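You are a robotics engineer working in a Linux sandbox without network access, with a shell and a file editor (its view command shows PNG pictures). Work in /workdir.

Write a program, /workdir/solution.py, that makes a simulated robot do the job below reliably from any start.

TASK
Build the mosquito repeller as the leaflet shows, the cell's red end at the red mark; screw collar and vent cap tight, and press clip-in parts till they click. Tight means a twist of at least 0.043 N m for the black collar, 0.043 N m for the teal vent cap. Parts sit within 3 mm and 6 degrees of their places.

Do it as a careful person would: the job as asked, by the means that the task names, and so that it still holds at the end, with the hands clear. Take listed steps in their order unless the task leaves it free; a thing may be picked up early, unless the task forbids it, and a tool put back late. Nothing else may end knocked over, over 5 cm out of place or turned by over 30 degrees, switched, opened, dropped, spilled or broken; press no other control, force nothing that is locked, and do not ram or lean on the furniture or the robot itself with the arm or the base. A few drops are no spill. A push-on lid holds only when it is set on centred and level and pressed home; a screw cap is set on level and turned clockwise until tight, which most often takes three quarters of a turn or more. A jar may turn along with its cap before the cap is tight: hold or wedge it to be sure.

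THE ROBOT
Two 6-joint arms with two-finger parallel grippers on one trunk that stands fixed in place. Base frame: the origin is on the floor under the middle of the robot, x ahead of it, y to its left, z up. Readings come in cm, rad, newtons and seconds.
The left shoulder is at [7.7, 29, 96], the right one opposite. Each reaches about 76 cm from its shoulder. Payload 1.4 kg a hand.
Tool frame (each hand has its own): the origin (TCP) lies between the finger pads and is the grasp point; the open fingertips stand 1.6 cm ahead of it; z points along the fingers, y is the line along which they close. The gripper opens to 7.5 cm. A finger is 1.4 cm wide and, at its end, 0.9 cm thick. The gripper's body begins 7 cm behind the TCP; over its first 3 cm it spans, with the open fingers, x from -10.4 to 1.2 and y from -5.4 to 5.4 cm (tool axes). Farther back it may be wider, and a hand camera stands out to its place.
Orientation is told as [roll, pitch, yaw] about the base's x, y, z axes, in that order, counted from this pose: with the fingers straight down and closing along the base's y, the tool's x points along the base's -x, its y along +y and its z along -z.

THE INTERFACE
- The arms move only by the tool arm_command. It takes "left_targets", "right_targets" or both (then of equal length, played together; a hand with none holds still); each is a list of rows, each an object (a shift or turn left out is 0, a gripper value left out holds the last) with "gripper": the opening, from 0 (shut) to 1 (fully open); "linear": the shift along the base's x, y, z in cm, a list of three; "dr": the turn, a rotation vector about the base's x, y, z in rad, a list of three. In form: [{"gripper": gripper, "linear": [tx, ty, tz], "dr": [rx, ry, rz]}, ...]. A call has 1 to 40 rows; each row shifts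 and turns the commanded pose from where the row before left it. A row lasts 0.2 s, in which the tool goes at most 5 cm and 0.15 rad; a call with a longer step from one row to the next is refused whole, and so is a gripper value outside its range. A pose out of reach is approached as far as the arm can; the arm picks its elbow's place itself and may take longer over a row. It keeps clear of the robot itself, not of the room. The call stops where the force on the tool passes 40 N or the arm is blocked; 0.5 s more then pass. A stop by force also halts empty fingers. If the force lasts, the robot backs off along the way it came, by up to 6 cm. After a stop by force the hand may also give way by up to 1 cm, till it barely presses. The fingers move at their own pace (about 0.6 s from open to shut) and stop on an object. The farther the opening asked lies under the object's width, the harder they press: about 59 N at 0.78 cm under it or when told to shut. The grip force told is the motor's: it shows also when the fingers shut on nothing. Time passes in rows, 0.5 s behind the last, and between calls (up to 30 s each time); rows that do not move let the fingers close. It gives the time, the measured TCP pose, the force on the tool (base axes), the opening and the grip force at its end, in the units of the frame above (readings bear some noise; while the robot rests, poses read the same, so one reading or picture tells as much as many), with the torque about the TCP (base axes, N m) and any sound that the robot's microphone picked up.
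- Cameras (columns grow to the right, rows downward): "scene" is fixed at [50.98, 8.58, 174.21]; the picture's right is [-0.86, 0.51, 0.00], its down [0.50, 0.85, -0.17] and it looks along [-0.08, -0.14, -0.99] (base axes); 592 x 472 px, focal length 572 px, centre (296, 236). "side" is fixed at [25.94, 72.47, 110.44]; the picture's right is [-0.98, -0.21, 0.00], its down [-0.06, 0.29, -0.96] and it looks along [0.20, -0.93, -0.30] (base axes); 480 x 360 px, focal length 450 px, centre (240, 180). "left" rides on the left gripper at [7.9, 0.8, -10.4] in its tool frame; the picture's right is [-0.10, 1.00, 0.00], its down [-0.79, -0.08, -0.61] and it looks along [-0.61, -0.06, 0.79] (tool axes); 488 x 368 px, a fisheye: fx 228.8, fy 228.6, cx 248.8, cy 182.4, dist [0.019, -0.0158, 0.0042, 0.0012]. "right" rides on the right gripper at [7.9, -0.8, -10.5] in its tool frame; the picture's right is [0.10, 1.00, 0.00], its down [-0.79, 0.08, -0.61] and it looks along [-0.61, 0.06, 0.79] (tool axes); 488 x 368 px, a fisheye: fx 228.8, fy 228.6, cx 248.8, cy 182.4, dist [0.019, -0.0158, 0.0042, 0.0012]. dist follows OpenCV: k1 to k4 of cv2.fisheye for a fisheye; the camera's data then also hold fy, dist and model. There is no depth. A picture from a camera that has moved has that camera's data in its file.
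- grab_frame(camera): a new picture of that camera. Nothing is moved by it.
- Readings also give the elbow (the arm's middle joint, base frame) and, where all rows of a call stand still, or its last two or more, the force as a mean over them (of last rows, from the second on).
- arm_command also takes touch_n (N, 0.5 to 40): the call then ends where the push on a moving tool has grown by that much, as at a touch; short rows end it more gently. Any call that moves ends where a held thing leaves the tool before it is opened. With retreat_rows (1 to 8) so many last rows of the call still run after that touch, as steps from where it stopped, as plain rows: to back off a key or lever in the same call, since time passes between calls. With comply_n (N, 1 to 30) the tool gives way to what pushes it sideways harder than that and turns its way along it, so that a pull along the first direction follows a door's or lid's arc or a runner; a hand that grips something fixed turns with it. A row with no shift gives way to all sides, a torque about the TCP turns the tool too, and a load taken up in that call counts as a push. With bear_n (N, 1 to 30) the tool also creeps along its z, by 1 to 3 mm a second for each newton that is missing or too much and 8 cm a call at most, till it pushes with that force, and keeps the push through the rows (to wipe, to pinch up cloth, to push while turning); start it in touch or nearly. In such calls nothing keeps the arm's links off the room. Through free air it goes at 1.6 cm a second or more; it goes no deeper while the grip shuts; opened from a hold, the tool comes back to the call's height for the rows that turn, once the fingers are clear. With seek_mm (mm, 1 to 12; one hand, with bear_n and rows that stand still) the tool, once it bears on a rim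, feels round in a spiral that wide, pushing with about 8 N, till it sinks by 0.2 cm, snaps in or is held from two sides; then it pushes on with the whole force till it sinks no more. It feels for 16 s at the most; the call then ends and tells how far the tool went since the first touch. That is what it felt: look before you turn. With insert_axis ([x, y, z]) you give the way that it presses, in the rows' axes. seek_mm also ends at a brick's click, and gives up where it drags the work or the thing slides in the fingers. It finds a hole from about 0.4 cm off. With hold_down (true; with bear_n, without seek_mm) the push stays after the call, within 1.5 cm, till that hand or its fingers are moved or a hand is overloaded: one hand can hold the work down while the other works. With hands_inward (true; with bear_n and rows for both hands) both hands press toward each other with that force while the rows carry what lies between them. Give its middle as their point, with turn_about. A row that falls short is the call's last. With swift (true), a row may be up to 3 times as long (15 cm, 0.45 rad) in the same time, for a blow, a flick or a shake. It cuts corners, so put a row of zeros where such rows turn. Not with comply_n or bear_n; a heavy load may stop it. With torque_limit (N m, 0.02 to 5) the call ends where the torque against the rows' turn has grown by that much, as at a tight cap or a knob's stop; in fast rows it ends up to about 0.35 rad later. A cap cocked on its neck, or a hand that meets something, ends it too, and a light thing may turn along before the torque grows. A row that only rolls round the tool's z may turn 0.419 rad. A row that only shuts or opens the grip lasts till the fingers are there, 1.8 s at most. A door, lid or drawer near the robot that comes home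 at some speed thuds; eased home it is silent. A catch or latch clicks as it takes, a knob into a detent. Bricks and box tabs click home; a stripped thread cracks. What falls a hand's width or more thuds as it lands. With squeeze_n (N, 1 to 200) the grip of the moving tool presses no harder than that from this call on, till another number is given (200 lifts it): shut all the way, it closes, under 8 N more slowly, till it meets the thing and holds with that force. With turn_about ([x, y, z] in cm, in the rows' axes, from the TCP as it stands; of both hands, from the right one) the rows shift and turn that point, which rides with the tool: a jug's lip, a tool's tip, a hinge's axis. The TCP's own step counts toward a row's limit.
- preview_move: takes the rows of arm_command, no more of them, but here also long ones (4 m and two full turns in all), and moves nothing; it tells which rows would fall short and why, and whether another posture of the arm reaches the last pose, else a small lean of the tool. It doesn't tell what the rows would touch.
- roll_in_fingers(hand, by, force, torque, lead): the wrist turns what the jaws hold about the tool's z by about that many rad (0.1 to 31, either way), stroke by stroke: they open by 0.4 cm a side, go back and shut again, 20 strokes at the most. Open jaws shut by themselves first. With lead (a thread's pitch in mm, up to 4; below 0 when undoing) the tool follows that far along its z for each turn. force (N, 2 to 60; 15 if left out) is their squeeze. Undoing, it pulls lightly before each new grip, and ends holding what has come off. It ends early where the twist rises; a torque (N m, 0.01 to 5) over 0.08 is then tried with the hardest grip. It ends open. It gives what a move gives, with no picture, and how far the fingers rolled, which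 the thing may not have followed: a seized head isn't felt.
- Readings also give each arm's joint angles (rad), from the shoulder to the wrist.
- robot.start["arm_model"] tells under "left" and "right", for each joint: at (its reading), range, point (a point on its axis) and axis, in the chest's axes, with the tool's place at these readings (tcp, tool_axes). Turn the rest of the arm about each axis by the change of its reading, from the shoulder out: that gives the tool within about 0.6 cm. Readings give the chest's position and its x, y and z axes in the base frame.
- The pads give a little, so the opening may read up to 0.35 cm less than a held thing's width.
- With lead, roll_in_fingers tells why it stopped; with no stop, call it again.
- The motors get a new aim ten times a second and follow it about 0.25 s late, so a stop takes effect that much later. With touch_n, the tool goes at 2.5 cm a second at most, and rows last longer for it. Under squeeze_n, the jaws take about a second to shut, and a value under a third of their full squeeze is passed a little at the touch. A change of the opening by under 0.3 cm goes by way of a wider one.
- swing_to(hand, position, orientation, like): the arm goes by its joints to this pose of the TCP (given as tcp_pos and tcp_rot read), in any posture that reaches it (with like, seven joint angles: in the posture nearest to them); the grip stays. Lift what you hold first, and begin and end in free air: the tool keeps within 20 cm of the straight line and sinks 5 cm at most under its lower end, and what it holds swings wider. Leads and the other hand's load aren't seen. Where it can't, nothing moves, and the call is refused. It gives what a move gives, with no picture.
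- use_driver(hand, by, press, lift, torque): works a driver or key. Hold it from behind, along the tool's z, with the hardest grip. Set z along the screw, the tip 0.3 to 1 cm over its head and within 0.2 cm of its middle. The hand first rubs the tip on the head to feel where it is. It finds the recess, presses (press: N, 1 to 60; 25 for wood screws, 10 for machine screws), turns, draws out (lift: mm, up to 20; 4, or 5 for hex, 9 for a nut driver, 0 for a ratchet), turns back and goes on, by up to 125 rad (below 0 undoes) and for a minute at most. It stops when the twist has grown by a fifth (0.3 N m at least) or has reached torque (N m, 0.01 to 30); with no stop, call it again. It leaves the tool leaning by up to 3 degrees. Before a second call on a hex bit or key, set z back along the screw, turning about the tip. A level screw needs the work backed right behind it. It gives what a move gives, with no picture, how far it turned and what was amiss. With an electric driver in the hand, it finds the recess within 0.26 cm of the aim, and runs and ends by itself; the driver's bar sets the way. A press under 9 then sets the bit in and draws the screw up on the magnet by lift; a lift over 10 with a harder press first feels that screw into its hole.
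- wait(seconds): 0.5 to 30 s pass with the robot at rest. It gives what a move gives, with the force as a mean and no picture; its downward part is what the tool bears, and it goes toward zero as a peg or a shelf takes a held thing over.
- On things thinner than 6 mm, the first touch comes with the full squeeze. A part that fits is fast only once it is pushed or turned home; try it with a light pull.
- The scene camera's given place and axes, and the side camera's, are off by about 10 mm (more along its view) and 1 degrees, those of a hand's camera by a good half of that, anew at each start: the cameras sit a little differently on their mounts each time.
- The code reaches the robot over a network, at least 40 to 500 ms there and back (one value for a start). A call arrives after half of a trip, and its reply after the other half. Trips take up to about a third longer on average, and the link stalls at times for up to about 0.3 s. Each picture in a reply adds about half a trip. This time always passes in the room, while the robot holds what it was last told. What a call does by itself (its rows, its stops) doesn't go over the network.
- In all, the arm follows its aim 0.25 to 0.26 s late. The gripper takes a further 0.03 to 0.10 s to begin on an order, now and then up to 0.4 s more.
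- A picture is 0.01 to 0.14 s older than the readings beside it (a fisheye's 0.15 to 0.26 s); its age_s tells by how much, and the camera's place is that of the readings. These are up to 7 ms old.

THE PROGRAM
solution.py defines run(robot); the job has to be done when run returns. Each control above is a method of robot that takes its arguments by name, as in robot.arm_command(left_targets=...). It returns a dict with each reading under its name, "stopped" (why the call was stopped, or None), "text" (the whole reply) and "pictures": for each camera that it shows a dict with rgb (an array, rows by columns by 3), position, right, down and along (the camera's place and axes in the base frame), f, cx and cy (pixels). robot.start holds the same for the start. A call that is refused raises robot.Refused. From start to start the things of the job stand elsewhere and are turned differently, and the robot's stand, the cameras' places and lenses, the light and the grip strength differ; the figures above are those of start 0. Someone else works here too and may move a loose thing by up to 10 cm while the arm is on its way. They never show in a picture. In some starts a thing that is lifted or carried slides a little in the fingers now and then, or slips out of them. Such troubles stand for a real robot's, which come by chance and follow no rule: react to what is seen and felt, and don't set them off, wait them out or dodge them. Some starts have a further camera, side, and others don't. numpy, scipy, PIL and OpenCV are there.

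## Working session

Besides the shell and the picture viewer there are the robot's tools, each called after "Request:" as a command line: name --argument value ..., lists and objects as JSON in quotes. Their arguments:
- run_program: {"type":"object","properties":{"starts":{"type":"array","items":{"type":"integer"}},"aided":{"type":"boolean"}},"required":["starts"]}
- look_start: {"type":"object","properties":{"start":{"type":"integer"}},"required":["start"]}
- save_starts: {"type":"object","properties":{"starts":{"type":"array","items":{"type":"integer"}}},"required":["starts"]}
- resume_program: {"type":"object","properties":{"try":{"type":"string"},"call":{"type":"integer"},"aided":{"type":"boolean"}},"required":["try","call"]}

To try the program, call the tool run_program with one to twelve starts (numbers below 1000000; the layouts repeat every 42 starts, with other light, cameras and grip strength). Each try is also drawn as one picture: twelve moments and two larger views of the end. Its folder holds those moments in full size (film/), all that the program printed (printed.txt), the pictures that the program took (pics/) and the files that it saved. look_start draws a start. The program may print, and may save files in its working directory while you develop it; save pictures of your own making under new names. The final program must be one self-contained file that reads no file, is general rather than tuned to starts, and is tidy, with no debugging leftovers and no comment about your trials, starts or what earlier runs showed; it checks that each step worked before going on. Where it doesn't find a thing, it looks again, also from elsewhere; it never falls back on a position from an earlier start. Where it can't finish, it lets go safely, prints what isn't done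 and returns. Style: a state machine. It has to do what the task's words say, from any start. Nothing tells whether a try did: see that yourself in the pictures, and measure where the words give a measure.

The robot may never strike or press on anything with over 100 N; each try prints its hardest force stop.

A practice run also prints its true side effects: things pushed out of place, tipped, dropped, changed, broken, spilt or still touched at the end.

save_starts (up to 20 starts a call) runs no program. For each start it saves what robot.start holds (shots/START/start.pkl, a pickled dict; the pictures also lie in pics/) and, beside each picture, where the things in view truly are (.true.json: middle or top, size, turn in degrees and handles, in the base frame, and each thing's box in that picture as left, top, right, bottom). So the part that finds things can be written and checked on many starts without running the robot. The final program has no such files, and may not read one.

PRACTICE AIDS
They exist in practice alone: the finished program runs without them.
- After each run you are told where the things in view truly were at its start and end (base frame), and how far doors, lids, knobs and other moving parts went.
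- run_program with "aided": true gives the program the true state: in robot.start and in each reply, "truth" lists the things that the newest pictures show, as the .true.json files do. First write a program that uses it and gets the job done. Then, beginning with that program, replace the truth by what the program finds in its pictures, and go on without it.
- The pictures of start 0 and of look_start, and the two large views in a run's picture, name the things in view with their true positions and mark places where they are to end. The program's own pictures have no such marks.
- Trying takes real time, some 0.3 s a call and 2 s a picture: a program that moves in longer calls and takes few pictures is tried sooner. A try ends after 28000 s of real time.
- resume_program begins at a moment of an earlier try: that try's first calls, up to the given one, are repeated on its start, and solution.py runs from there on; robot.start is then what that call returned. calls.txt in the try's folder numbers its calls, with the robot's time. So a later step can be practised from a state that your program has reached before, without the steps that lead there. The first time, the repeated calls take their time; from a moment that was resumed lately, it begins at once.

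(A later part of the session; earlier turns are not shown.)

```bash
cd /workdir && ls && wc -l src/*.py && ls dev && ls runs | tail -15
```

```text
build.py
cache
cache2
dev
mont.py
pics
runs
shots
solution.py
src
src_v023
src_v037
src_v039
src_v041
src_v043
src_v045
start0
tru.py
v
   122 src/a_geometry.py
   299 src/b_arm.py
   184 src/c_shapes.py
   261 src/d_vision.py
    82 src/e_room.py
   249 src/f_hand.py
    63 src/g_parts.py
   247 src/h_find.py
   291 src/i_plan.py
   196 src/j_bench.py
   562 src/k_job.py
  2556 total
__pycache__
_b.py
_e.py
_p.py
_t.py
_t2.py
_u.py
ba.py
bc.py
bd.py
bi.py
bm.py
bp.py
bs.py
bv.py
cam.py
col.npy
col.py
col2.py
data.py
devrun.py
e1.py
ed.py
exp1.py
exp2.py
exp3.py
fing.json
fing.py
kin.py
lg.sh
lib.py
lint.py
loc.py
mk2.py
models.py
mon.sh
par.json
pk.py
rig.py
rk.py
rp.py
sheet.py
sm.py
smoke.py
stub.py
stub_chain.py
stub_collect.py
stub_full.py
stub_odd.py
stub_see.py
t1.py
t10.py
t11.py
t12.py
t13.py
t14.py
t15.py
t16.py
t17.py
t18.py
t19.py
t2.py
t20.py
t21.py
t22.py
t23.py
t24.py
t25.py
t26.py
t27.py
t28.py
t29.py
t3.py
t30.py
t31.py
t32.py
t33.py
t34.py
t35.py
t36.py
t37.py
t38.py
t39.py
t4.py
t40.py
t41.py
t42.py
t43.py
t44.py
t45.py
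t46.py
t47.py
t48.py
t49.py
t5.py
t50.py
t51.py
t52.py
t53.py
t54.py
t6.py
t60.py
t7.py
t8.py
t9.py
tk.py
vis.py
043_start790
043_start796
044_start31
045_start846
045_start847
045_start848
045_start855
045_start858
045_start864
045_start865
045_start867
045_start869
045_start872
045_start875
045_start877
```

```bash
cd /workdir && cat src/k_job.py
```

```text
# ---------------------------------------------------------------- the job

MOST_TROUBLES, MOST_GRIPS, MOST_MISSES = 12, 16, 14     # for each part
SQUEEZE, PRESSES = 40, (8, 14, 21, 28)                  # N
TIGHT = 0.043                                           # N m
SLIPPING_TWIST = 3.7 * TIGHT                            # the fingers slip on a screwed part at about this twist
FINGER_FRICTION = 0.73
SINK_PER_RAD = 0.05


class Job:
    """The state machine. Each state is a method that returns the next state."""

    def __init__(self, robot):
        self.bench, self.refusal = Bench(robot), robot.Refused
        self.todo, self.leg, self.foot_slides = list(STEPS), None, 0
        self.begin_part()

    def begin_part(self):
        self.troubles, self.grips, self.shunned, self.failed_plans = 0, 0, [], 0
        self.in_the_way, self.cleared = None, set()
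        self.turn, self.ledges, self.pressed = 0, [], []
        self.next_rim()
        self.engaged, self.screwed, self.stiff_strokes = False, 0.0, 0
        self.bench.sounds.clear()
        self.heard_before, self.lead = 0, 0.0

    def next_rim(self):
        self.misses, self.silent_presses = [], 0
        self.hole, self.drift = np.zeros((2, 3))

    def run(self):
        state = self.survey
        while state:
            state = self.step(state)

    def step(self, state):
        try:
            return state()
        except (Trouble, self.refusal, np.linalg.LinAlgError) as trouble:
            print(trouble)
            self.troubles += 1
            if state == self.finish:
                return None
            return self.recover if self.troubles < MOST_TROUBLES + 4 else self.finish

    @property
    def name(self):
        """The part that is being handled."""
        return self.in_the_way or self.todo[0]

    @property
    def part(self):
        return PARTS[self.name]

    @property
    def hand(self):
        return self.leg.hand

    @property
    def holding(self):
        return bool(self.leg and self.hand.held)

    @property
    def tip(self):
        """The point of the held part that has to find its way in (tool frame)."""
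        return self.hand.held.middle if self.name == "cell" else self.hand.held.T[:3, 3]

    @property
    def clicked(self):
        return self.part.fixing == CLIP and "snap" in self.bench.sounds[self.heard_before:]

    @property
    def open_clips(self):
        """How many clips are open, going by what has been heard since this part was begun."""
        return (self.part.fixing == CLIP) + self.bench.sounds.count("pop") - self.bench.sounds.count("snap")

    @property
    def carrier(self):
        return self.bench.things[self.part.carrier]

    @property
    def seat(self):
        return seat_poses(self.name, self.carrier)[self.turn]

    def over_seat(self, height):
        """The tool pose that holds the part this far above its seat."""
        return shifted(self.seat, height * EZ) @ inverse(self.hand.held.T)

    def offset(self):
        """Where the tip is from its place at home, in the carrier's axes."""
        return (apply(self.hand.tool, self.tip) - apply(self.over_seat(0), self.tip)) @ self.carrier.T[:3, :3]

    def goal_costs(self, goals, relief, lift=3.0):
        """How badly each of some poses, and the way down to it, suits the part as it is held."""
        tools = goals @ inverse(self.hand.held.T)
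        joints, reach = self.hand.cal.solve(tools)
        reach = np.minimum(reach, self.hand.cal.solve(shifted(tools, lift * EZ))[1] + 0.03)
        room = relief.close_room(tools, self.leg.width, self.leg.width + 1.0)
        cost = 10 * np.maximum(0.3 - reach, 0) + 100 * (reach < 0.02) + 5 * np.maximum(0.2 - room, 0)
        return cost + 4 * tools[:, 2, 1] ** 2 + 2 * (1 + tools[:, 2, 2]) + 0.3 * np.abs(joints[:, 5])

    def seat_costs(self):
        seats = shifted(seat_poses(self.name, self.carrier), self.part.spare * EZ)
        return self.goal_costs(seats, self.bench.relief(), max(3, self.part.ledges[0] + 1))

    def hover(self, hand, T, opening=None, name=None):
        """Goes above a tool pose and makes sure that everything around it is still in its place."""
        relief = self.bench.relief()
        self.bench.use(hand)
        hand.travel(hand.clear_above(T, relief, opening or hand.width), relief, opening)
        self.bench.check_around(self.bench.look(hand, name), T[:3, 3], name)

    def withdraw(self, hand):
        hand.slide(hand.clear_above(hand.tool, self.bench.relief(), hand.width))

    def line_up(self, hand, T):
        """Brings the fingers exactly above a tool pose, before they go down past something close by."""
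        hand.settle(shifted(T, (hand.tool - T)[2, 3] * EZ), FINGERTIP * EZ, within=0.08, tilt=0.03, above=(-0.4, 0.4))

    def close_on(self, name, leg):
        """Takes a leg's grip on a part and returns the part's pose in the tool frame. Fingers that shut on nothing go deeper."""
        bench, hand, thing = self.bench, leg.hand, self.bench.things[name]
        planned = squared_up(name, thing.T)

        def grasp(back=0.0):
            T = aligned(name, thing.T, planned) @ leg.grip
            return shifted(T, back * unit(EZ - T[2, 1] * T[:3, 1]))

        opening = bench.relief(name).widest_opening(grasp(), leg.width)
        self.hover(hand, grasp(2), opening, name)
        self.shunned.append((hand, grasp()))
        if opening < leg.width + 1.5:
            self.line_up(hand, grasp(2))
        if abs(grasp()[2, 1]) > 0.1:
            hand.slide(grasp(2))
        hand.slide(grasp(0.5))
        bench.look(hand, name)
        hand.settle(grasp(), FINGERTIP * EZ, within=0.07, tilt=0.025)
        for deeper in range(3):
            if deeper:
                hand.open_to(opening)
                hand.dip(0.22, FINGERTIP * EZ)
                hand.relax()
            before = inverse(hand.tool) @ aligned(name, thing.T, planned)
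            hand.grip(0, squeeze_n=SQUEEZE)
            if hand.width > 0.2:
                break
        if not (0.5 * leg.width if leg.goals is None else leg.width - 0.37) < hand.width < leg.width + 0.2:
            raise Trouble(f"the fingers missed the {PARTS[name].title}")
        self.shunned.pop()
        return before

    def inspect(self):
        self.bench.inspect(self.name, self.bench.things[self.name].middle, max(2, SHAPES[self.name].radius), 19, 0.3 * self.troubles)
        if self.name in self.bench.lost:
            raise Trouble(f"the {self.part.title} is not where it was")

    # States: finding and picking up.

    def survey(self):
        self.bench.survey()
        return self.locate

    def locate(self):
        bench, self.in_the_way = self.bench, self.in_the_way if self.holding else None
        if self.troubles >= MOST_TROUBLES or self.grips > MOST_GRIPS:
            return self.put_aside if self.holding else self.finish
        bench.find_lost(0.3 * self.troubles, needed=("foot", self.name))
        for name in ("foot", self.name):
            if name in bench.lost:
                raise Trouble(f"the {PARTS[name].title} is nowhere to be seen")
        if self.holding:
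            return self.approach if self.leg.final else self.put_aside
        if bench.things[self.name].base:
            return self.check
        if "refill" in self.todo and self.foot_slides < 3:
            self.leg = better_place(bench)
            if self.leg:
                return self.slide_foot
        self.inspect()
        return self.plan

    def slide_foot(self):
        bench, hand, foot = self.bench, self.hand, self.bench.things["foot"]
        self.foot_slides += 1
        shift = self.leg.goals[:3, 3] - foot.T[:3, 3]
        held = self.close_on("foot", self.leg)
        hand.slide(shifted(hand.tool, shift), 0.6, free=False)
        hand.relax()
        foot.T = shifted(foot.T, (hand.tool @ held - foot.T)[:3, 3] * [1, 1, 0])
        foot.cov = RESTING
        hand.open_to(hand.opening)
        self.withdraw(hand)
        bench.inspect("foot", foot.middle, 2, 25)
        return self.locate

    def plan(self):
        self.grips += 1
        name, bench, shunned = self.name, self.bench, self.shunned
        leg = Planner(name, bench).first_leg(shunned) or Planner(name, bench, bold=True).first_leg(shunned)
        self.failed_plans += not leg
        places = [bench.things[name].middle] + [apply(self.seat, SHAPES[name].middle)] * (not leg)
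        others = [other for other in crowding(name, bench, places) if other not in self.cleared]
        self.leg = leg or freeing_leg(name, bench, shunned)
        if others and (not self.leg or self.failed_plans + len(shunned) > 1):
            self.in_the_way = others[0]
            return self.clear
        if not self.leg:
            raise Trouble(f"no grip takes the {self.part.title} to its place")
        return self.pick

    def clear(self):
        """Takes away a part that is in the fingers' way."""
        self.cleared.add(self.name)
        self.grips, self.shunned, self.failed_plans = self.grips + 1, [], 0
        self.inspect()
        self.leg = freeing_leg(self.name, self.bench)
        if not self.leg:
            raise Trouble(f"no grip takes the {self.part.title} out of the way")
        return self.pick

    def pick(self):
        hand, leg = self.hand, self.leg
        before = self.close_on(self.name, leg)
        hand.take(self.name, before if leg.goals is None else gripped(self.name, before))
        self.lead, self.heard_before = self.bench.things.pop(self.name).lead, len(self.bench.sounds)
        hand.slide(shifted(hand.tool, 2 * EZ), 0.6)
        if leg.goals is None:
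            return self.put_aside
        return self.approach if leg.final else self.set_down

    def put_aside(self):
        """Picks free spots for the held part, so that it can be gripped anew. A freed part keeps its attitude at first."""
        planner, T = Planner(self.name, self.bench), self.hand.tool @ self.hand.held.T
        for rests in (self.part.stops, [T[:3, :3]])[self.leg.goals is None and self.grips < 2:]:
            stops = planner.stops(rests, T[:3, 3])[0]
            goals = (stops[norm(stops[:, :2, 3] - T[:2, 3], axis=1) > 3, None] @ like_turns(self.name)).reshape(-1, 4, 4)
            if len(goals) and self.goal_costs(goals, planner.relief).min() < 5:
                break
        if not len(goals):
            raise Trouble(f"there is no free spot for the {self.part.title}")
        self.leg.goals, self.leg.final = goals, False
        return self.set_down

    def set_down(self):
        bench, hand, relief, shape = self.bench, self.hand, self.bench.relief(), SHAPES[self.name]
        goals, closing = self.leg.goals, hand.held.T[1, :3]
        middles, levels = goals[:, :3] @ [*shape.middle, 1], (goals[:, 2, :3] @ shape.corners.T).min(1) + goals[:, 2, 3]
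        tilted = np.array([laid(shape, goals[:, :3, :3] @ rotation(slack * closing), middles, levels) for slack in (0, -SLACK, SLACK)])
        costs = np.array([self.goal_costs(poses, relief) + 0.7 * (k > 0) for k, poses in enumerate(tilted)])
        slack, k = np.unravel_index(costs.argmin(), costs.shape)
        self.hover(hand, tilted[slack, k] @ inverse(hand.held.T))
        tool = tilted[slack, k] @ inverse(hand.held.T)
        hand.slide(shifted(tool, 0.4 * EZ))
        hand.settle(tool, FINGERTIP * EZ, within=0.3, tilt=0.03, above=(0.1, 0.55))
        hand.dip((hand.tool - tool)[2, 3] + 0.25, FINGERTIP * EZ)
        hand.relax()
        drift = (apply(hand.tool, hand.held.middle) - middles[k]) * [1, 1, 0]
        bench.place(Thing(self.name, shifted(goals[k], drift), RESTING, level=True))
        bench.things[self.name].lead = self.lead
        hand.open_to(relief.widest_opening(hand.tool, self.leg.width))
        self.withdraw(hand)
        return self.locate

    # States: fitting.

    def approach(self):
        self.turn = self.seat_costs().argmin()
        self.hover(self.hand, self.over_seat(0), name=self.part.carrier)
        self.ledges = list(self.part.ledges)
        self.next_rim()
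        return self.align

    def align(self):
        """Lines the part up just above the next rim, so that it comes down where the hole is likeliest to be."""
        bench, hand, ledge = self.bench, self.hand, self.ledges[0]
        self.hole = likeliest_hole(self.misses, self.part.play)
        aside = self.carrier.T[:3, :3] @ (self.hole - self.drift)
        if self.offset()[2] < ledge - self.part.throat:
            hand.slide(shifted(hand.tool, (ledge + 0.4 - self.offset()[2]) * EZ), 0.6, free=False)
        for k in range(4):
            far = norm(self.offset() - ledge * EZ) > 1.0
            if not far and (k or not self.misses):
                bench.look(hand, self.part.carrier)
            costs = self.seat_costs()
            if costs[self.turn] > 5:
                self.leg.final = costs.min() < 5
                raise Trouble(f"the {self.part.title} can't be put in from this side")
            if norm(gap(self.over_seat(0), hand.tool)[3:]) > 0.3:
                raise Trouble(f"the {self.part.title} has swung in the fingers")
            if far or norm(self.offset()[:2]) > 1.5:
                hand.slide(self.over_seat(ledge + 0.5), 0.6)
            elif hand.settle(shifted(self.over_seat(ledge), aside), self.tip, within=0.045, above=(0.18, 0.7),
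                             tilt=0.008 + 0.04 / hand.held.shape.radius, free=ledge == self.part.ledges[0]) < 0.35:
                break
        return self.insert

    def insert(self):
        """Dips the part past the next rim, and looks how far it has got."""
        hand, part, ledge = self.hand, self.part, self.ledges[0]
        last = len(self.ledges) == 1
        self.engaged = part.fixing == SCREW and last
        hand.dip(self.offset()[2] - ledge + part.throat + 0.35, self.tip)
        if 0.03 < ledge - self.offset()[2] < part.throat and part.widths[0] > 1 and not (self.engaged or self.clicked):
            hand.push(5, self.tip)
        hand.relax()
        if self.clicked:
            return self.release
        hand.knocked = True
        self.bench.look(hand, part.carrier)
        *aside, height = self.offset()
        if norm(aside) > max(part.play) + (0.25 if height > ledge - part.throat else 0.6):
            self.engaged = False
            return self.caught
        if self.engaged:
            return self.screw
        if part.fixing == CLIP and last:
            return self.press if -0.25 < height < ledge - 0.12 else self.caught
        if height > ledge - part.throat:
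            return self.caught
        if last:
            return self.sink
        self.ledges.pop(0)
        self.next_rim()
        return self.align if height > self.ledges[0] else self.insert

    def caught(self):
        """The part has come down on the rim. The height of that touch tells how a slim part is really held."""
        before = self.offset()
        rise = self.ledges[0] - 0.03 - before[2]
        if norm(before[:2]) < 0.8 and (rise < 0 or self.part.widths[0] < 3 and len(self.misses) < 4 and not self.silent_presses):
            self.hand.touched(self.tip, np.clip(rise * (0.8 if rise < 0 else 0.3 if self.misses else 0.6), -0.5, 0.5))
        self.drift[:2] = np.clip(self.drift + 0.4 * np.clip(before - self.hole, -0.2, 0.2), -0.25, 0.25)[:2]
        self.misses = [miss + self.offset() - before for miss in (*self.misses, before)]
        if len(self.misses) > MOST_MISSES:
            self.leg.final = self.name == "wick" and self.troubles % 3 < 2
            raise Trouble(f"the {self.part.title} does not find its way in")
        return self.insert if norm(before[:2]) < 0.5 and self.hand.rub(self.tip) else self.align

    def sink(self):
        """Lowers a loose part to the bottom."""
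        hand, spare = self.hand, self.part.spare
        if self.offset()[2] > spare + 0.4:
            hand.slide(self.over_seat(spare + 0.2), 0.4, free=False)
        hand.push(4, self.tip)
        hand.relax()
        self.bench.look(hand, self.part.carrier)
        if self.offset()[2] > self.ledges[0] - self.part.throat:
            return self.caught
        self.engaged = True
        return self.release

    def press_until(self, done, hand, point, forces=PRESSES):
        for force in forces:
            if not done():
                hand.push(force, point)
        hand.relax()

    def press(self):
        """Presses a clip-in part, hard only if it is surely past the rim. If it is in but won't click, it is let go."""
        ledge = self.ledges[0]
        self.press_until(lambda: self.clicked or self.offset()[2] < -0.35, self.hand, self.tip,
                         PRESSES if self.offset()[2] < ledge - 0.4 else PRESSES[:2])
        if self.clicked:
            return self.release
        self.bench.look(self.hand, self.part.carrier)
        *aside, height = self.offset()
        askew = angle_between((self.hand.tool @ self.hand.held.T)[:3, 2], self.seat[:3, 2]) > 0.15
        if norm(aside) < 0.25 and -0.25 < height < ledge - 0.12 and not askew:
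            self.silent_presses += 1
            if height < ledge - 0.45 or self.silent_presses > 2:
                return self.release
        return self.caught

    def turned(self, angle, height):
        """The tool pose after a clockwise turn about the seat's axis."""
        R, axis = about(2, -angle), self.seat[:3, 3]
        return pose(R, axis - R @ axis) @ self.over_seat(height)

    def stroke_ends(self):
        """How far the hand can turn back and on about the seat's axis."""
        angles = np.arange(-40, 41) / 10
        tools = self.turned(angles, 0.1)
        room = self.bench.relief().close_room(tools, self.leg.width, self.leg.width + 1.0, tight=True)
        reach = np.minimum(self.hand.cal.solve(tools)[1], self.hand.cal.solve(shifted(tools, 2.5 * EZ))[1] + 0.05)
        blocked = angles[(reach < 0.07) | (room < min(room[40], 0) - 0.1)]
        first, last = blocked[blocked < 0].max(initial=-4) + 0.1, blocked[blocked > 0].min(initial=4) - 0.1
        if last - first < 0.7:
            raise Trouble(f"there is no room to turn the {self.part.title}")
        return first, last

    def arc(self, end, step=0.12, sink=0.0, **options):
        """Turns the hand about the seat's axis to an angle, sinking by so much for each rad."""
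        hand, roll = self.hand, self.hand.u[5]
        turns = np.linspace(0, end - self.angle, int(abs(end - self.angle) / step) + 2)[1:]
        try:
            hand.follow([hand.cal.joints_for(self.turned(self.angle + turn, max(self.height - sink * turn, 0))) for turn in turns], **options)
        finally:
            rolled = roll - hand.u[5]
            turn = rolled + wrap(gap(self.turned(self.angle, 0), hand.tool)[5] - rolled)
            self.angle, self.height = self.angle + turn, max(self.height - sink * turn, 0)

    def screw(self):
        self.angle, self.height = 0.0, np.clip(self.offset()[2] - 0.15, 0, self.part.ledges[-1])
        self.range, self.stiff_strokes = self.stroke_ends(), 0
        return self.stroke if self.range[1] > 0.6 else self.wind_back

    def stroke(self):
        """Turns the part on, slowly near the thread's end, with a grip so light that it slips well past tight."""
        hand, stiff = self.hand, False
        hand.grip(0, squeeze_n=100 * SLIPPING_TWIST / (FINGER_FRICTION * self.leg.width))
        if abs(hand.width - self.leg.width) > 0.3:
            raise Trouble(f"the {self.part.title} is not between the fingers")
        while not stiff and self.range[1] - self.angle > 0.25:
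            start, easy = self.angle, self.part.thread - 0.6 - self.screwed
            turn, step = (min(easy, 1.5), 0.12) if easy > 0.4 and not self.stiff_strokes else (0.4, 0.05)
            try:
                self.arc(min(start + turn, self.range[1]), step, SINK_PER_RAD, free=False, ease=False, torque_limit=1.5 * TIGHT)
                stiff = hand.twist > SLIPPING_TWIST or self.angle - start < 0.1
            except Stopped as stop:
                if "torque" not in str(stop):
                    break
                stiff = True
            self.screwed += self.angle - start
            self.stiff_strokes = self.stiff_strokes + 1 if stiff else 0
        enough = 2 if self.screwed > self.part.thread - 0.6 else 4
        return self.release if self.stiff_strokes >= enough or self.screwed > self.part.thread + 4 else self.wind_back

    def wind_back(self):
        """Lets go, and centres the hand for the next stroke."""
        hand = self.hand
        hand.relax()
        hand.grip(self.leg.width + 0.9)
        if self.range[1] - self.angle < 0.7:
            self.arc(max(self.range[0], self.angle - max(self.part.thread + 1 - self.screwed, 1.5)))
        hand.settle(self.turned(self.angle, self.height), hand.held.middle, within=0.08, tilt=0.03, above=(-0.15, 0.15))
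        return self.stroke

    def release(self):
        bench, hand, self.engaged = self.bench, self.hand, False
        hand.relax()
        base, opening = self.carrier.base or self.carrier, bench.relief().widest_opening(hand.tool, self.leg.width)
        bench.place(Thing(self.name, inverse(base.T) @ self.seat, base=base))
        self.leg.grip, self.pressed = inverse(squared_up(self.name, self.seat)) @ self.over_seat(0.1), []
        hand.open_to(opening)
        self.withdraw(hand)
        return self.check

    def seen_in_place(self):
        """The fitted part as it is seen from two sides, or more if in doubt, and how high it stands; None if it is not there."""
        bench, seen, rise = self.bench, None, 0
        bench.views = []
        for sides in SIDES:
            bench.look_around(bench.things[self.name].middle, 18, 0.3 * self.troubles, self.name, sides)
            if bench.views:
                seen, rise = bench.measure(self.name, bench.views)
                if not 0.1 < seen.rating < SURE:
                    break
        return seen if seen and seen.rating > FOUND and rise < 1.5 else None, rise

    def check(self):
        """A clip-in part is home if it has clicked; any other must be seen in its place."""
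        bench, part = self.bench, self.part
        if (self.open_clips > 0 or self.name == "cap" and not self.pressed) and self.to_press():
            return self.press_home
        if part.fixing == CLIP and self.open_clips <= 0:
            return self.next_part
        seen, rise = self.seen_in_place()
        fast = {LOOSE: True, CLIP: "snap" in bench.sounds or self.troubles > 2, SCREW: self.stiff_strokes}[part.fixing]
        if seen and seen.rating > 0.6 and rise < 0.25 and fast:
            return self.next_part
        print(f"the {part.title} is not home yet")
        self.troubles += 1
        if self.troubles >= MOST_TROUBLES:
            return self.finish
        if seen and part.fixing == SCREW:
            return self.grip_again
        if seen and part.carrier != "foot":
            bench.place(seen)
            return self.plan
        bench.lose(self.name)
        return self.locate

    def next_part(self):
        if self.open_clips > 0:
            print(f"Not sure: a clip has not been heard to click after the {self.part.title}")
        self.todo.pop(0)
        self.begin_part()
        return self.locate if self.todo else self.finish

    def to_press(self):
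        """The fitted parts whose clips may be open, the likeliest first. Work on top of the shell tends to unclip it."""
        fitted = [name for name in reversed(STEPS) if name in self.bench.things and self.bench.things[name].base]
        covered, close = {"holder": "collar", "ring": "cap"}, (self.name, self.part.carrier)
        names = [name for name in fitted if PARTS[name].fixing == CLIP and covered.get(name) not in fitted
                 and (name in close or "pop" in self.bench.sounds)]
        if "snap" in self.bench.sounds:
            names.sort(key=lambda name: name != "shell")
        rounds = {name: self.pressed.count(name) / (1 + (name == "shell")) for name in names}
        return sorted((name for name in names if rounds[name] < 2), key=lambda name: rounds[name] + 2 * (name not in close))

    def press_home(self):
        """Presses on top of a fitted part with the fingertips. Every other time, the shell is pressed down in a grip instead."""
        name, point = self.to_press()[0], FINGERTIP * EZ
        by_sides = name == "shell" and self.pressed.count(name) % 2
        self.pressed.append(name)
        leg = pressing_leg(name, self.bench, by_sides)
        if not leg:
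            return self.check
        hand, thing, before = leg.hand, self.bench.things[name], self.open_clips
        if by_sides:
            self.close_on(name, leg)
        else:
            self.hover(hand, shifted(thing.T @ leg.grip, 0.5 * EZ), leg.width, name)
            tool = shifted(thing.T @ leg.grip, 0.2 * EZ)
            self.line_up(hand, tool)
            hand.slide(shifted(tool, 0.8 * EZ), 0.6)
            hand.settle(tool, point, within=0.08, tilt=0.04, above=(0.5, 1.0))
            hand.dip(1.1, point)
        self.press_until(lambda: self.open_clips < before or (hand.tool - thing.T @ leg.grip)[2, 3] < -0.5, hand, point)
        hand.open_to(hand.opening)
        self.withdraw(hand)
        return self.check

    def grip_again(self):
        """Goes back to a part that sits on its thread, where it must not be lifted."""
        self.close_on(self.name, self.leg)
        self.hand.take(self.name, inverse(self.hand.tool) @ self.seat)
        del self.bench.things[self.name]
        self.engaged = True
        return self.screw

    # States: when something went wrong, and at the end.

    def recover(self):
        for hand in self.bench.hands:
            if hand.held and hand.emptied and not self.engaged:
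                self.bench.lost[self.name], hand.held = apply(hand.tool, hand.held.middle), None
            if hand.held and (self.engaged or self.leg.final and self.clicked):
                return self.release
            if not hand.held and hand.width < hand.opening - 0.3:
                hand.open_to(hand.opening)
            self.withdraw(hand)
        return self.locate

    def finish(self):
        if self.todo:
            print("Not done:", ", ".join(PARTS[name].title for name in self.todo))
        relief = self.bench.relief()
        if self.holding:
            hand = self.hand
            hand.slide(shifted(hand.tool, -max(relief.wide_room(hand.tool, hand.width, hand.load_points) - 0.2, 0) * EZ))
            hand.open_to(self.leg.width + 1)
        for hand in self.bench.hands:
            hand.park(relief)


def run(robot):
    Job(robot).run()
```

```bash
cd /workdir && cat dev/smoke.py && cat dev/devrun.py && cat dev/stub_full.py && cat dev/stub_chain.py
```

```text
"""runs states from a checkpoint on an ideal fake robot with a frozen picture: smoke.py RUN ckN state[,state..] [name]"""
import sys,os;sys.path.insert(0,'/workdir/dev')
from devrun import *
import devrun as D
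class Ideal:
    Refused=KeyboardInterrupt
    def __init__(s,pic): s.pic=pic;s.start={};s.say=''
    def rep(s):
        r={'stopped':None,'text':s.say,'clock':0}
        for h in s.hands:
            T=s.T[h.name];u=h.chain.solve(T)[0];rd=np.zeros(7);rd[Chain.REAL]=u*h.chain.sign+Chain.ZERO
            r.update({h.name+'_joint angles':rd,h.name+'_tcp_pos':T[:3,3],h.name+'_tcp_rot':Rotation.from_matrix(T[:3,:3]@DOWN).as_euler('xyz'),h.name+'_gripper_width':s.w[h.name],h.name+'_ft_torque':[0,0,.2]})
        return r
    def arm_command(s,**a):
        for h in s.hands:
            for row in a.get(h.name+'_targets',[]):
                s.T[h.name]=nudged(s.T[h.name],np.r_[row['linear'],row['dr']])
                if 'gripper' in row: s.w[h.name]=row['gripper']*7.5 or s.job.leg.width-.05
        return s.rep()
    def wait(s,**a): return s.rep()
    swing_to=wait
    def grab_frame(s,camera): return {**s.rep(),'pictures':{camera:s.pic}}
def load(run,n):
    os.makedirs('/tmp/smoke',exist_ok=True);os.chdir('/tmp/smoke');d=f'/workdir/runs/{run}/'
    k=max(f for f in glob.glob(d+'K*.pkl') if int(f[-8:-4])<=n);D.ROB=None;pic=unpack(Up(open(k,'rb')).load()[3])
    r=Ideal(pic);job,state=begin(r,d+f'ck{n:04d}.pkl');D.LOG=sys.stdout;r.job=job;r.hands=job.bench.hands
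    r.T={h.name:h.commanded for h in r.hands};r.w={h.name:h.width for h in r.hands};return job,state,r
if __name__=='__main__':
    for st in sys.argv[3].split(','):
        job,state,r=load(sys.argv[1],int(sys.argv[2]))
        if len(sys.argv)>4: exec(sys.argv[4])
        n=[0]
        def until(j,s): n[0]+=1;return n[0]>int(os.environ.get('N',4))
        drive(job,getattr(job,st),until)
"""dev wrapper: logging, checkpoints, picture records"""
import os,sys
os.environ['OMP_NUM_THREADS']=os.environ['OPENBLAS_NUM_THREADS']='1'
import lib,re,traceback,json
from lib import *
class Rob:
    def __init__(s,r,n=0): s.r=r;s.n=n;s.start=r.start;s.Refused=r.Refused;s.truth={};s.clock=0;s.note(r.start)
    def note(s,rep):
        s.clock=rep.get('clock',s.clock);s.last=rep
        t=rep.get('truth')
        if t:
            for x in (t['things'] if isinstance(t,dict) else t):
                if x['name'] in SHORT: s.truth[SHORT[x['name']]]=x
    def __getattr__(s,k):
        f=getattr(s.r,k)
        def g(**a):
            rep=f(**a);s.n+=k!='preview_move';s.note(rep);print(s.n,k,{x:y for x,y in a.items() if 'targets' not in x},*[l for l in rep['text'].splitlines() if not re.match('chest|(left|right)_(elbow|joint)|truth',l)],sep=' | ',file=CALLS,flush=True)
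            extra=[l for l in rep['text'].splitlines() if re.search('sound|heard|click|thud|crack|short|reach|clear',l,re.I) and 'seek' not in a]
            if extra or rep.get('stopped') and 'torque' not in rep['stopped']: P('   !!',(rep.get('stopped') or '').split('; the comm')[0],*extra)
            return rep
        return g
def P(*a): print(*[f'{x:.2f}' if isinstance(x,(float,np.floating)) else x for x in a],file=LOG,flush=True)
QUIET=False;LIMIT=1500
MM=np.array([10,10,10,57.3,57.3,57.3])
def f1(v): return '['+' '.join('%.1f'%x for x in v)+']'
def record(view,things,tag,at,size):
    im=cv2.hconcat([closeup(view,at,size,240),closeup(view,at,size,240,things)]);cv2.imwrite(f'L{ROB.n:04d}_{tag}.png',im[...,::-1])
def closeup(v,X,size,n=260,things=()):
    z=unit(X-v.eye);r=unit(np.cross(z,EZ));dn=np.cross(z,r);a,b=np.meshgrid(*[np.linspace(-size,size,n)]*2)
    uv=v.project(X+a[...,None]*r+b[...,None]*dn).astype(np.float32);im=cv2.remap(v.image,uv,None,cv2.INTER_CUBIC)
    im=(255*np.clip(im/np.percentile(im,99.5),0,1)**.8).astype(np.uint8)
    for t in things:
        Q=v.contour(t,things)[0]-v.eye;Q=Q*(norm(X-v.eye)/(Q@z))[:,None]
        for p in Q: cv2.circle(im,tuple(np.round((np.array([p@r,p@dn])/size+1)/2*(n-1)*16).astype(int)),10,(255,0,255),-1,cv2.LINE_AA,4)
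    return im
def true_rel(name,ref='foot'):
    t,f=ROB.truth.get(name),ROB.truth.get(ref)
    if not t or not f: return ''
    d=(np.array(t['centre'])-f['centre'])@about(2,np.radians(f['yaw']));return f"TRUE {name} rel {d[0]:.2f} {d[1]:.2f} z{t['foot_top_z'][0]-75:.1f}-{t['foot_top_z'][1]-75:.1f} t{t['tilt']} y{wrap(t['yaw']-f['yaw'],360):.0f}"
_look=Bench.look
_snap=Hand.snap
def snap(hand):
    v=_snap(hand)
    if BENCH is not None:
        keep=BENCH.views;BENCH.views=[]
        Pk(open(f'K{ROB.n:04d}.pkl','wb')).dump((BENCH,hand.name,LOOKING,pack(ROB.last['pictures'][hand.name]),ROB.truth));BENCH.views=keep
    return v
Hand.snap=snap;BENCH=ROB=None
def replay(f):
    """bench, hand, name, truth; hand.snap gives the recorded picture"""
    b,h,name,pic,tr=Up(open(f,'rb')).load();hand=b.hands[h=='right'];pic=unpack(pic);hand.snap=lambda:hand.view_of(pic);return b,hand,name,tr
def look(b,hand,name=None):
    global BENCH,LOOKING
    BENCH,LOOKING=b,name
    e=hand.tool;t0=b.things[name].T if name in b.things else None;h0=hand.held.T if hand.held else None
    v=_look(b,hand,name);o=[f'  #{ROB.n} look {hand.name[0]}','' if b.views and b.views[-1] is v else 'NOLOC',f1(gap(hand.tool,e)*MM)]
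    things=b.scene
    if name in b.things: t=b.things[name];o+=[name,t.rating,f1(gap(t.T,t0)*MM)];at,size=t.middle,min(t.shape.radius,4)+1
    if hand.held:
        o+=['held',hand.held.rating,f1(gap(hand.held.T,h0)*MM)];w=Thing(hand.held.name,v.T@inverse(hand.mount)@hand.held.T);things=things+[w];at,size=w.middle-.5*EZ,w.shape.radius+1
    if name in b.things or hand.held:
        u=copy(v);u.free=hand.view_of(ROB.last['pictures'][hand.name]).free if 'pictures' in ROB.last and ROB.last['pictures'] else v.free;record(u,things,name or 'held',at,size)
    if not QUIET or 'NOLOC' in o: P(*o)
    return v
Bench.look=look
_search=Bench.search
def search(b,name,grid):
    t=_search(b,name,grid);tr=ROB.truth.get(name);e='';bad=False
    if t and tr and 'pad' in ROB.truth: e=f1((t.middle-b.pad.middle-tr['centre']+ROB.truth['pad']['centre'])*10)+f" tilt {np.degrees(np.arccos(np.clip(t.T[2,2],-1,1))):.0f}/{tr['tilt']} yaw {np.degrees(np.arctan2(t.T[1,0],t.T[0,0])):.0f}/{tr['yaw']}"
    if e: bad=norm(t.middle-b.pad.middle-tr['centre']+ROB.truth['pad']['centre'])>.3 or abs(np.degrees(np.arccos(np.clip(t.T[2,2],-1,1)))-tr['tilt'])>8 or (PARTS[name].turns and abs(wrap(np.degrees(np.arctan2(t.T[1,0],t.T[0,0]))-tr['yaw'],360/PARTS[name].turns))>6 and tr['tilt']<30)
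    if not QUIET or not t or t.rating<.5 or bad: P('  search',name,t and t.rating,e)
    return t
Bench.search=search
_measure=Bench.measure
def measure(b,name,views):
    t,e=_measure(b,name,views);P('  seen',name,len(views),t.rating,'rise',e,true_rel(name)[10+len(name):]);return t,e
Bench.measure=measure
_follow=Arm.follow
def follow(h,path,opening=None,free=True,ease=True,**k):
    u=h.u[5]
    try: _follow(h,path,opening,free,ease,**k)
    except Stopped as e:
        if not ease: TW.append('%.1f:STOP'%(u-h.u[5]))
        raise
    if not ease: TW.append('%.1f:%.2f'%(u-h.u[5],h.twist))
Arm.follow=follow;TW=[]
_rub=Arm.rub
def rub(h,point):
    p0=apply(h.tool,point);tr=[];send=h.send
    def s(*a,**k): send(*a,**k);tr.append(f1((apply(h.tool,point)-p0)*10).replace(' ',','))
    h.send=s
    try: r=_rub(h,point)
    finally: del h.send
    P('  rub',int(r),len(tr),*tr);return r
Arm.rub=rub
_nudge=Arm.nudge
def nudge(h,step,free=True):
    u=h.u;sd=h.cal.side.copy();_nudge(h,step,free);print(ROB.n,h.name[0],int(free),*np.round(np.r_[step*1000,(h.u-u)*1000,sd],1),file=NUDGES,flush=True)
Arm.nudge=nudge;NUDGES=open('/dev/null','w')
lib.print=P;LOG=sys.stdout
class Pk(pickle.Pickler):
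    def persistent_id(s,o):
        if isinstance(o,Rob): return 'rob'
        if isinstance(o,Shape): return next((k for k,v in SHAPES.items() if v is o),None)
class Up(pickle.Unpickler):
    def find_class(s,m,n): return (ROB.Refused if ROB else Exception) if n=='Refused' else super().find_class(m,n)
    def persistent_load(s,k): return ROB if k=='rob' else SHAPES[k]
def checkpoint(job,state):
    import gzip
    b=job.bench;keep=b.views;b.views=[]
    try: Pk(open(f'ck{ROB.n:04d}.pkl','wb')).dump((job,state.__name__,ROB.n,ROB.truth))
    except Exception as e: os.remove(f'ck{ROB.n:04d}.pkl')
    b.views=keep
def begin(robot,resume=None):
    global LOG,CALLS,ROB,NUDGES
    NUDGES=open('nudges.txt','w')
    LOG=open('log.txt','w');CALLS=open('replies.txt','w');ROB=Rob(robot)
    if resume:
        job,state,ROB.n,ROB.truth=Up(open(resume,'rb')).load();return job,getattr(job,state)
    job=Job(ROB);return job,job.survey
def status(job):
    h=job.leg.hand;o=[]
    if h.held and job.leg.final:
        try:
            o+=[f1(job.offset()*10),'r%.1f/%.1f'%(job.carrier.rating,h.held.rating)]
            t,f=ROB.truth.get(job.name),ROB.truth.get('foot')
            foot=job.bench.things['foot'];W=h.tool@h.held.T
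            e=(apply(W,h.held.shape.middle)-foot.middle)-(np.array(t['centre'])-f['centre']);x=unit(h.tool[:3,0]*[1,1,0])
            o+=['err',f1(np.array([e@x,e@np.cross(x,EZ),e[2]])*10),'t%.0f'%np.degrees(np.arccos(W[2,2]))]
        except Exception: pass
    return o+[true_rel(job.name)[10+len(job.name):]]
CHAINS=[STEPS,STEPS[:4],STEPS[4:8],('refill',*STEPS[8:])]
def start_number(): return int(os.getcwd().split('start')[-1])
def drive(job,state,until=None,skip=False):
    while state:
        n=state.__name__;o=[]
        if n=='finish' and skip and len(job.todo)>1:
            P('SKIP',job.name)
            if job.holding: job.hand.open_to(4);job.withdraw(job.hand)
            gone={job.name}
            for k in STEPS:
                if PARTS[k].carrier in gone: gone.add(k)
            job.todo=[k for k in job.todo if k not in gone];job.begin_part()
            if job.todo: state=job.locate;continue
        if n=='pick': o=[job.name,job.leg.hand.name,'final' if job.leg.final else 'free' if job.leg.goals is None else 'stop',f'tilt={np.degrees(np.arccos(min(1,-(squared_up(job.name,job.bench.things[job.name].T)@job.leg.grip)[2,2]))):.0f}',job.leg.cost]
        elif n in VERBOSE: o=status(job)
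        if n not in('locate','plan','approach','set_down','align','insert','sink','stroke','wind_back','check') or not QUIET:
            if TW: P('  twists',*TW);TW.clear()
            P(f'{n.upper()} #{ROB.n}',*o)
        if n not in('stroke','wind_back'): checkpoint(job,state)
        if ROB.clock>LIMIT: P('LIMIT');return
        if until and until(job,state): return
        try: state=job.step(state)
        except Exception: P(traceback.format_exc()[-700:]);return
VERBOSE=('align','insert','sink','press','screw','release','caught')
class Todo(list):
    def __contains__(s,n): return list.__contains__(s,n) or n=='refill' and len(s)==s.first
import sys
sys.path.insert(0,'/workdir/dev')
import devrun as D
from devrun import *
D.QUIET=True;D.LIMIT=2750
def run(robot):
    lib.MOST_TROUBLES=6
    job,state=begin(robot);drive(job,state,skip=True)
import sys
sys.path.insert(0,'/workdir/dev')
import devrun as D
from devrun import *
D.QUIET=True;D.LIMIT=750
def run(robot):
    lib.MOST_TROUBLES=4
    job,state=begin(robot);job.todo=list(CHAINS[start_number()//42%4]);drive(job,state,skip=True)
```

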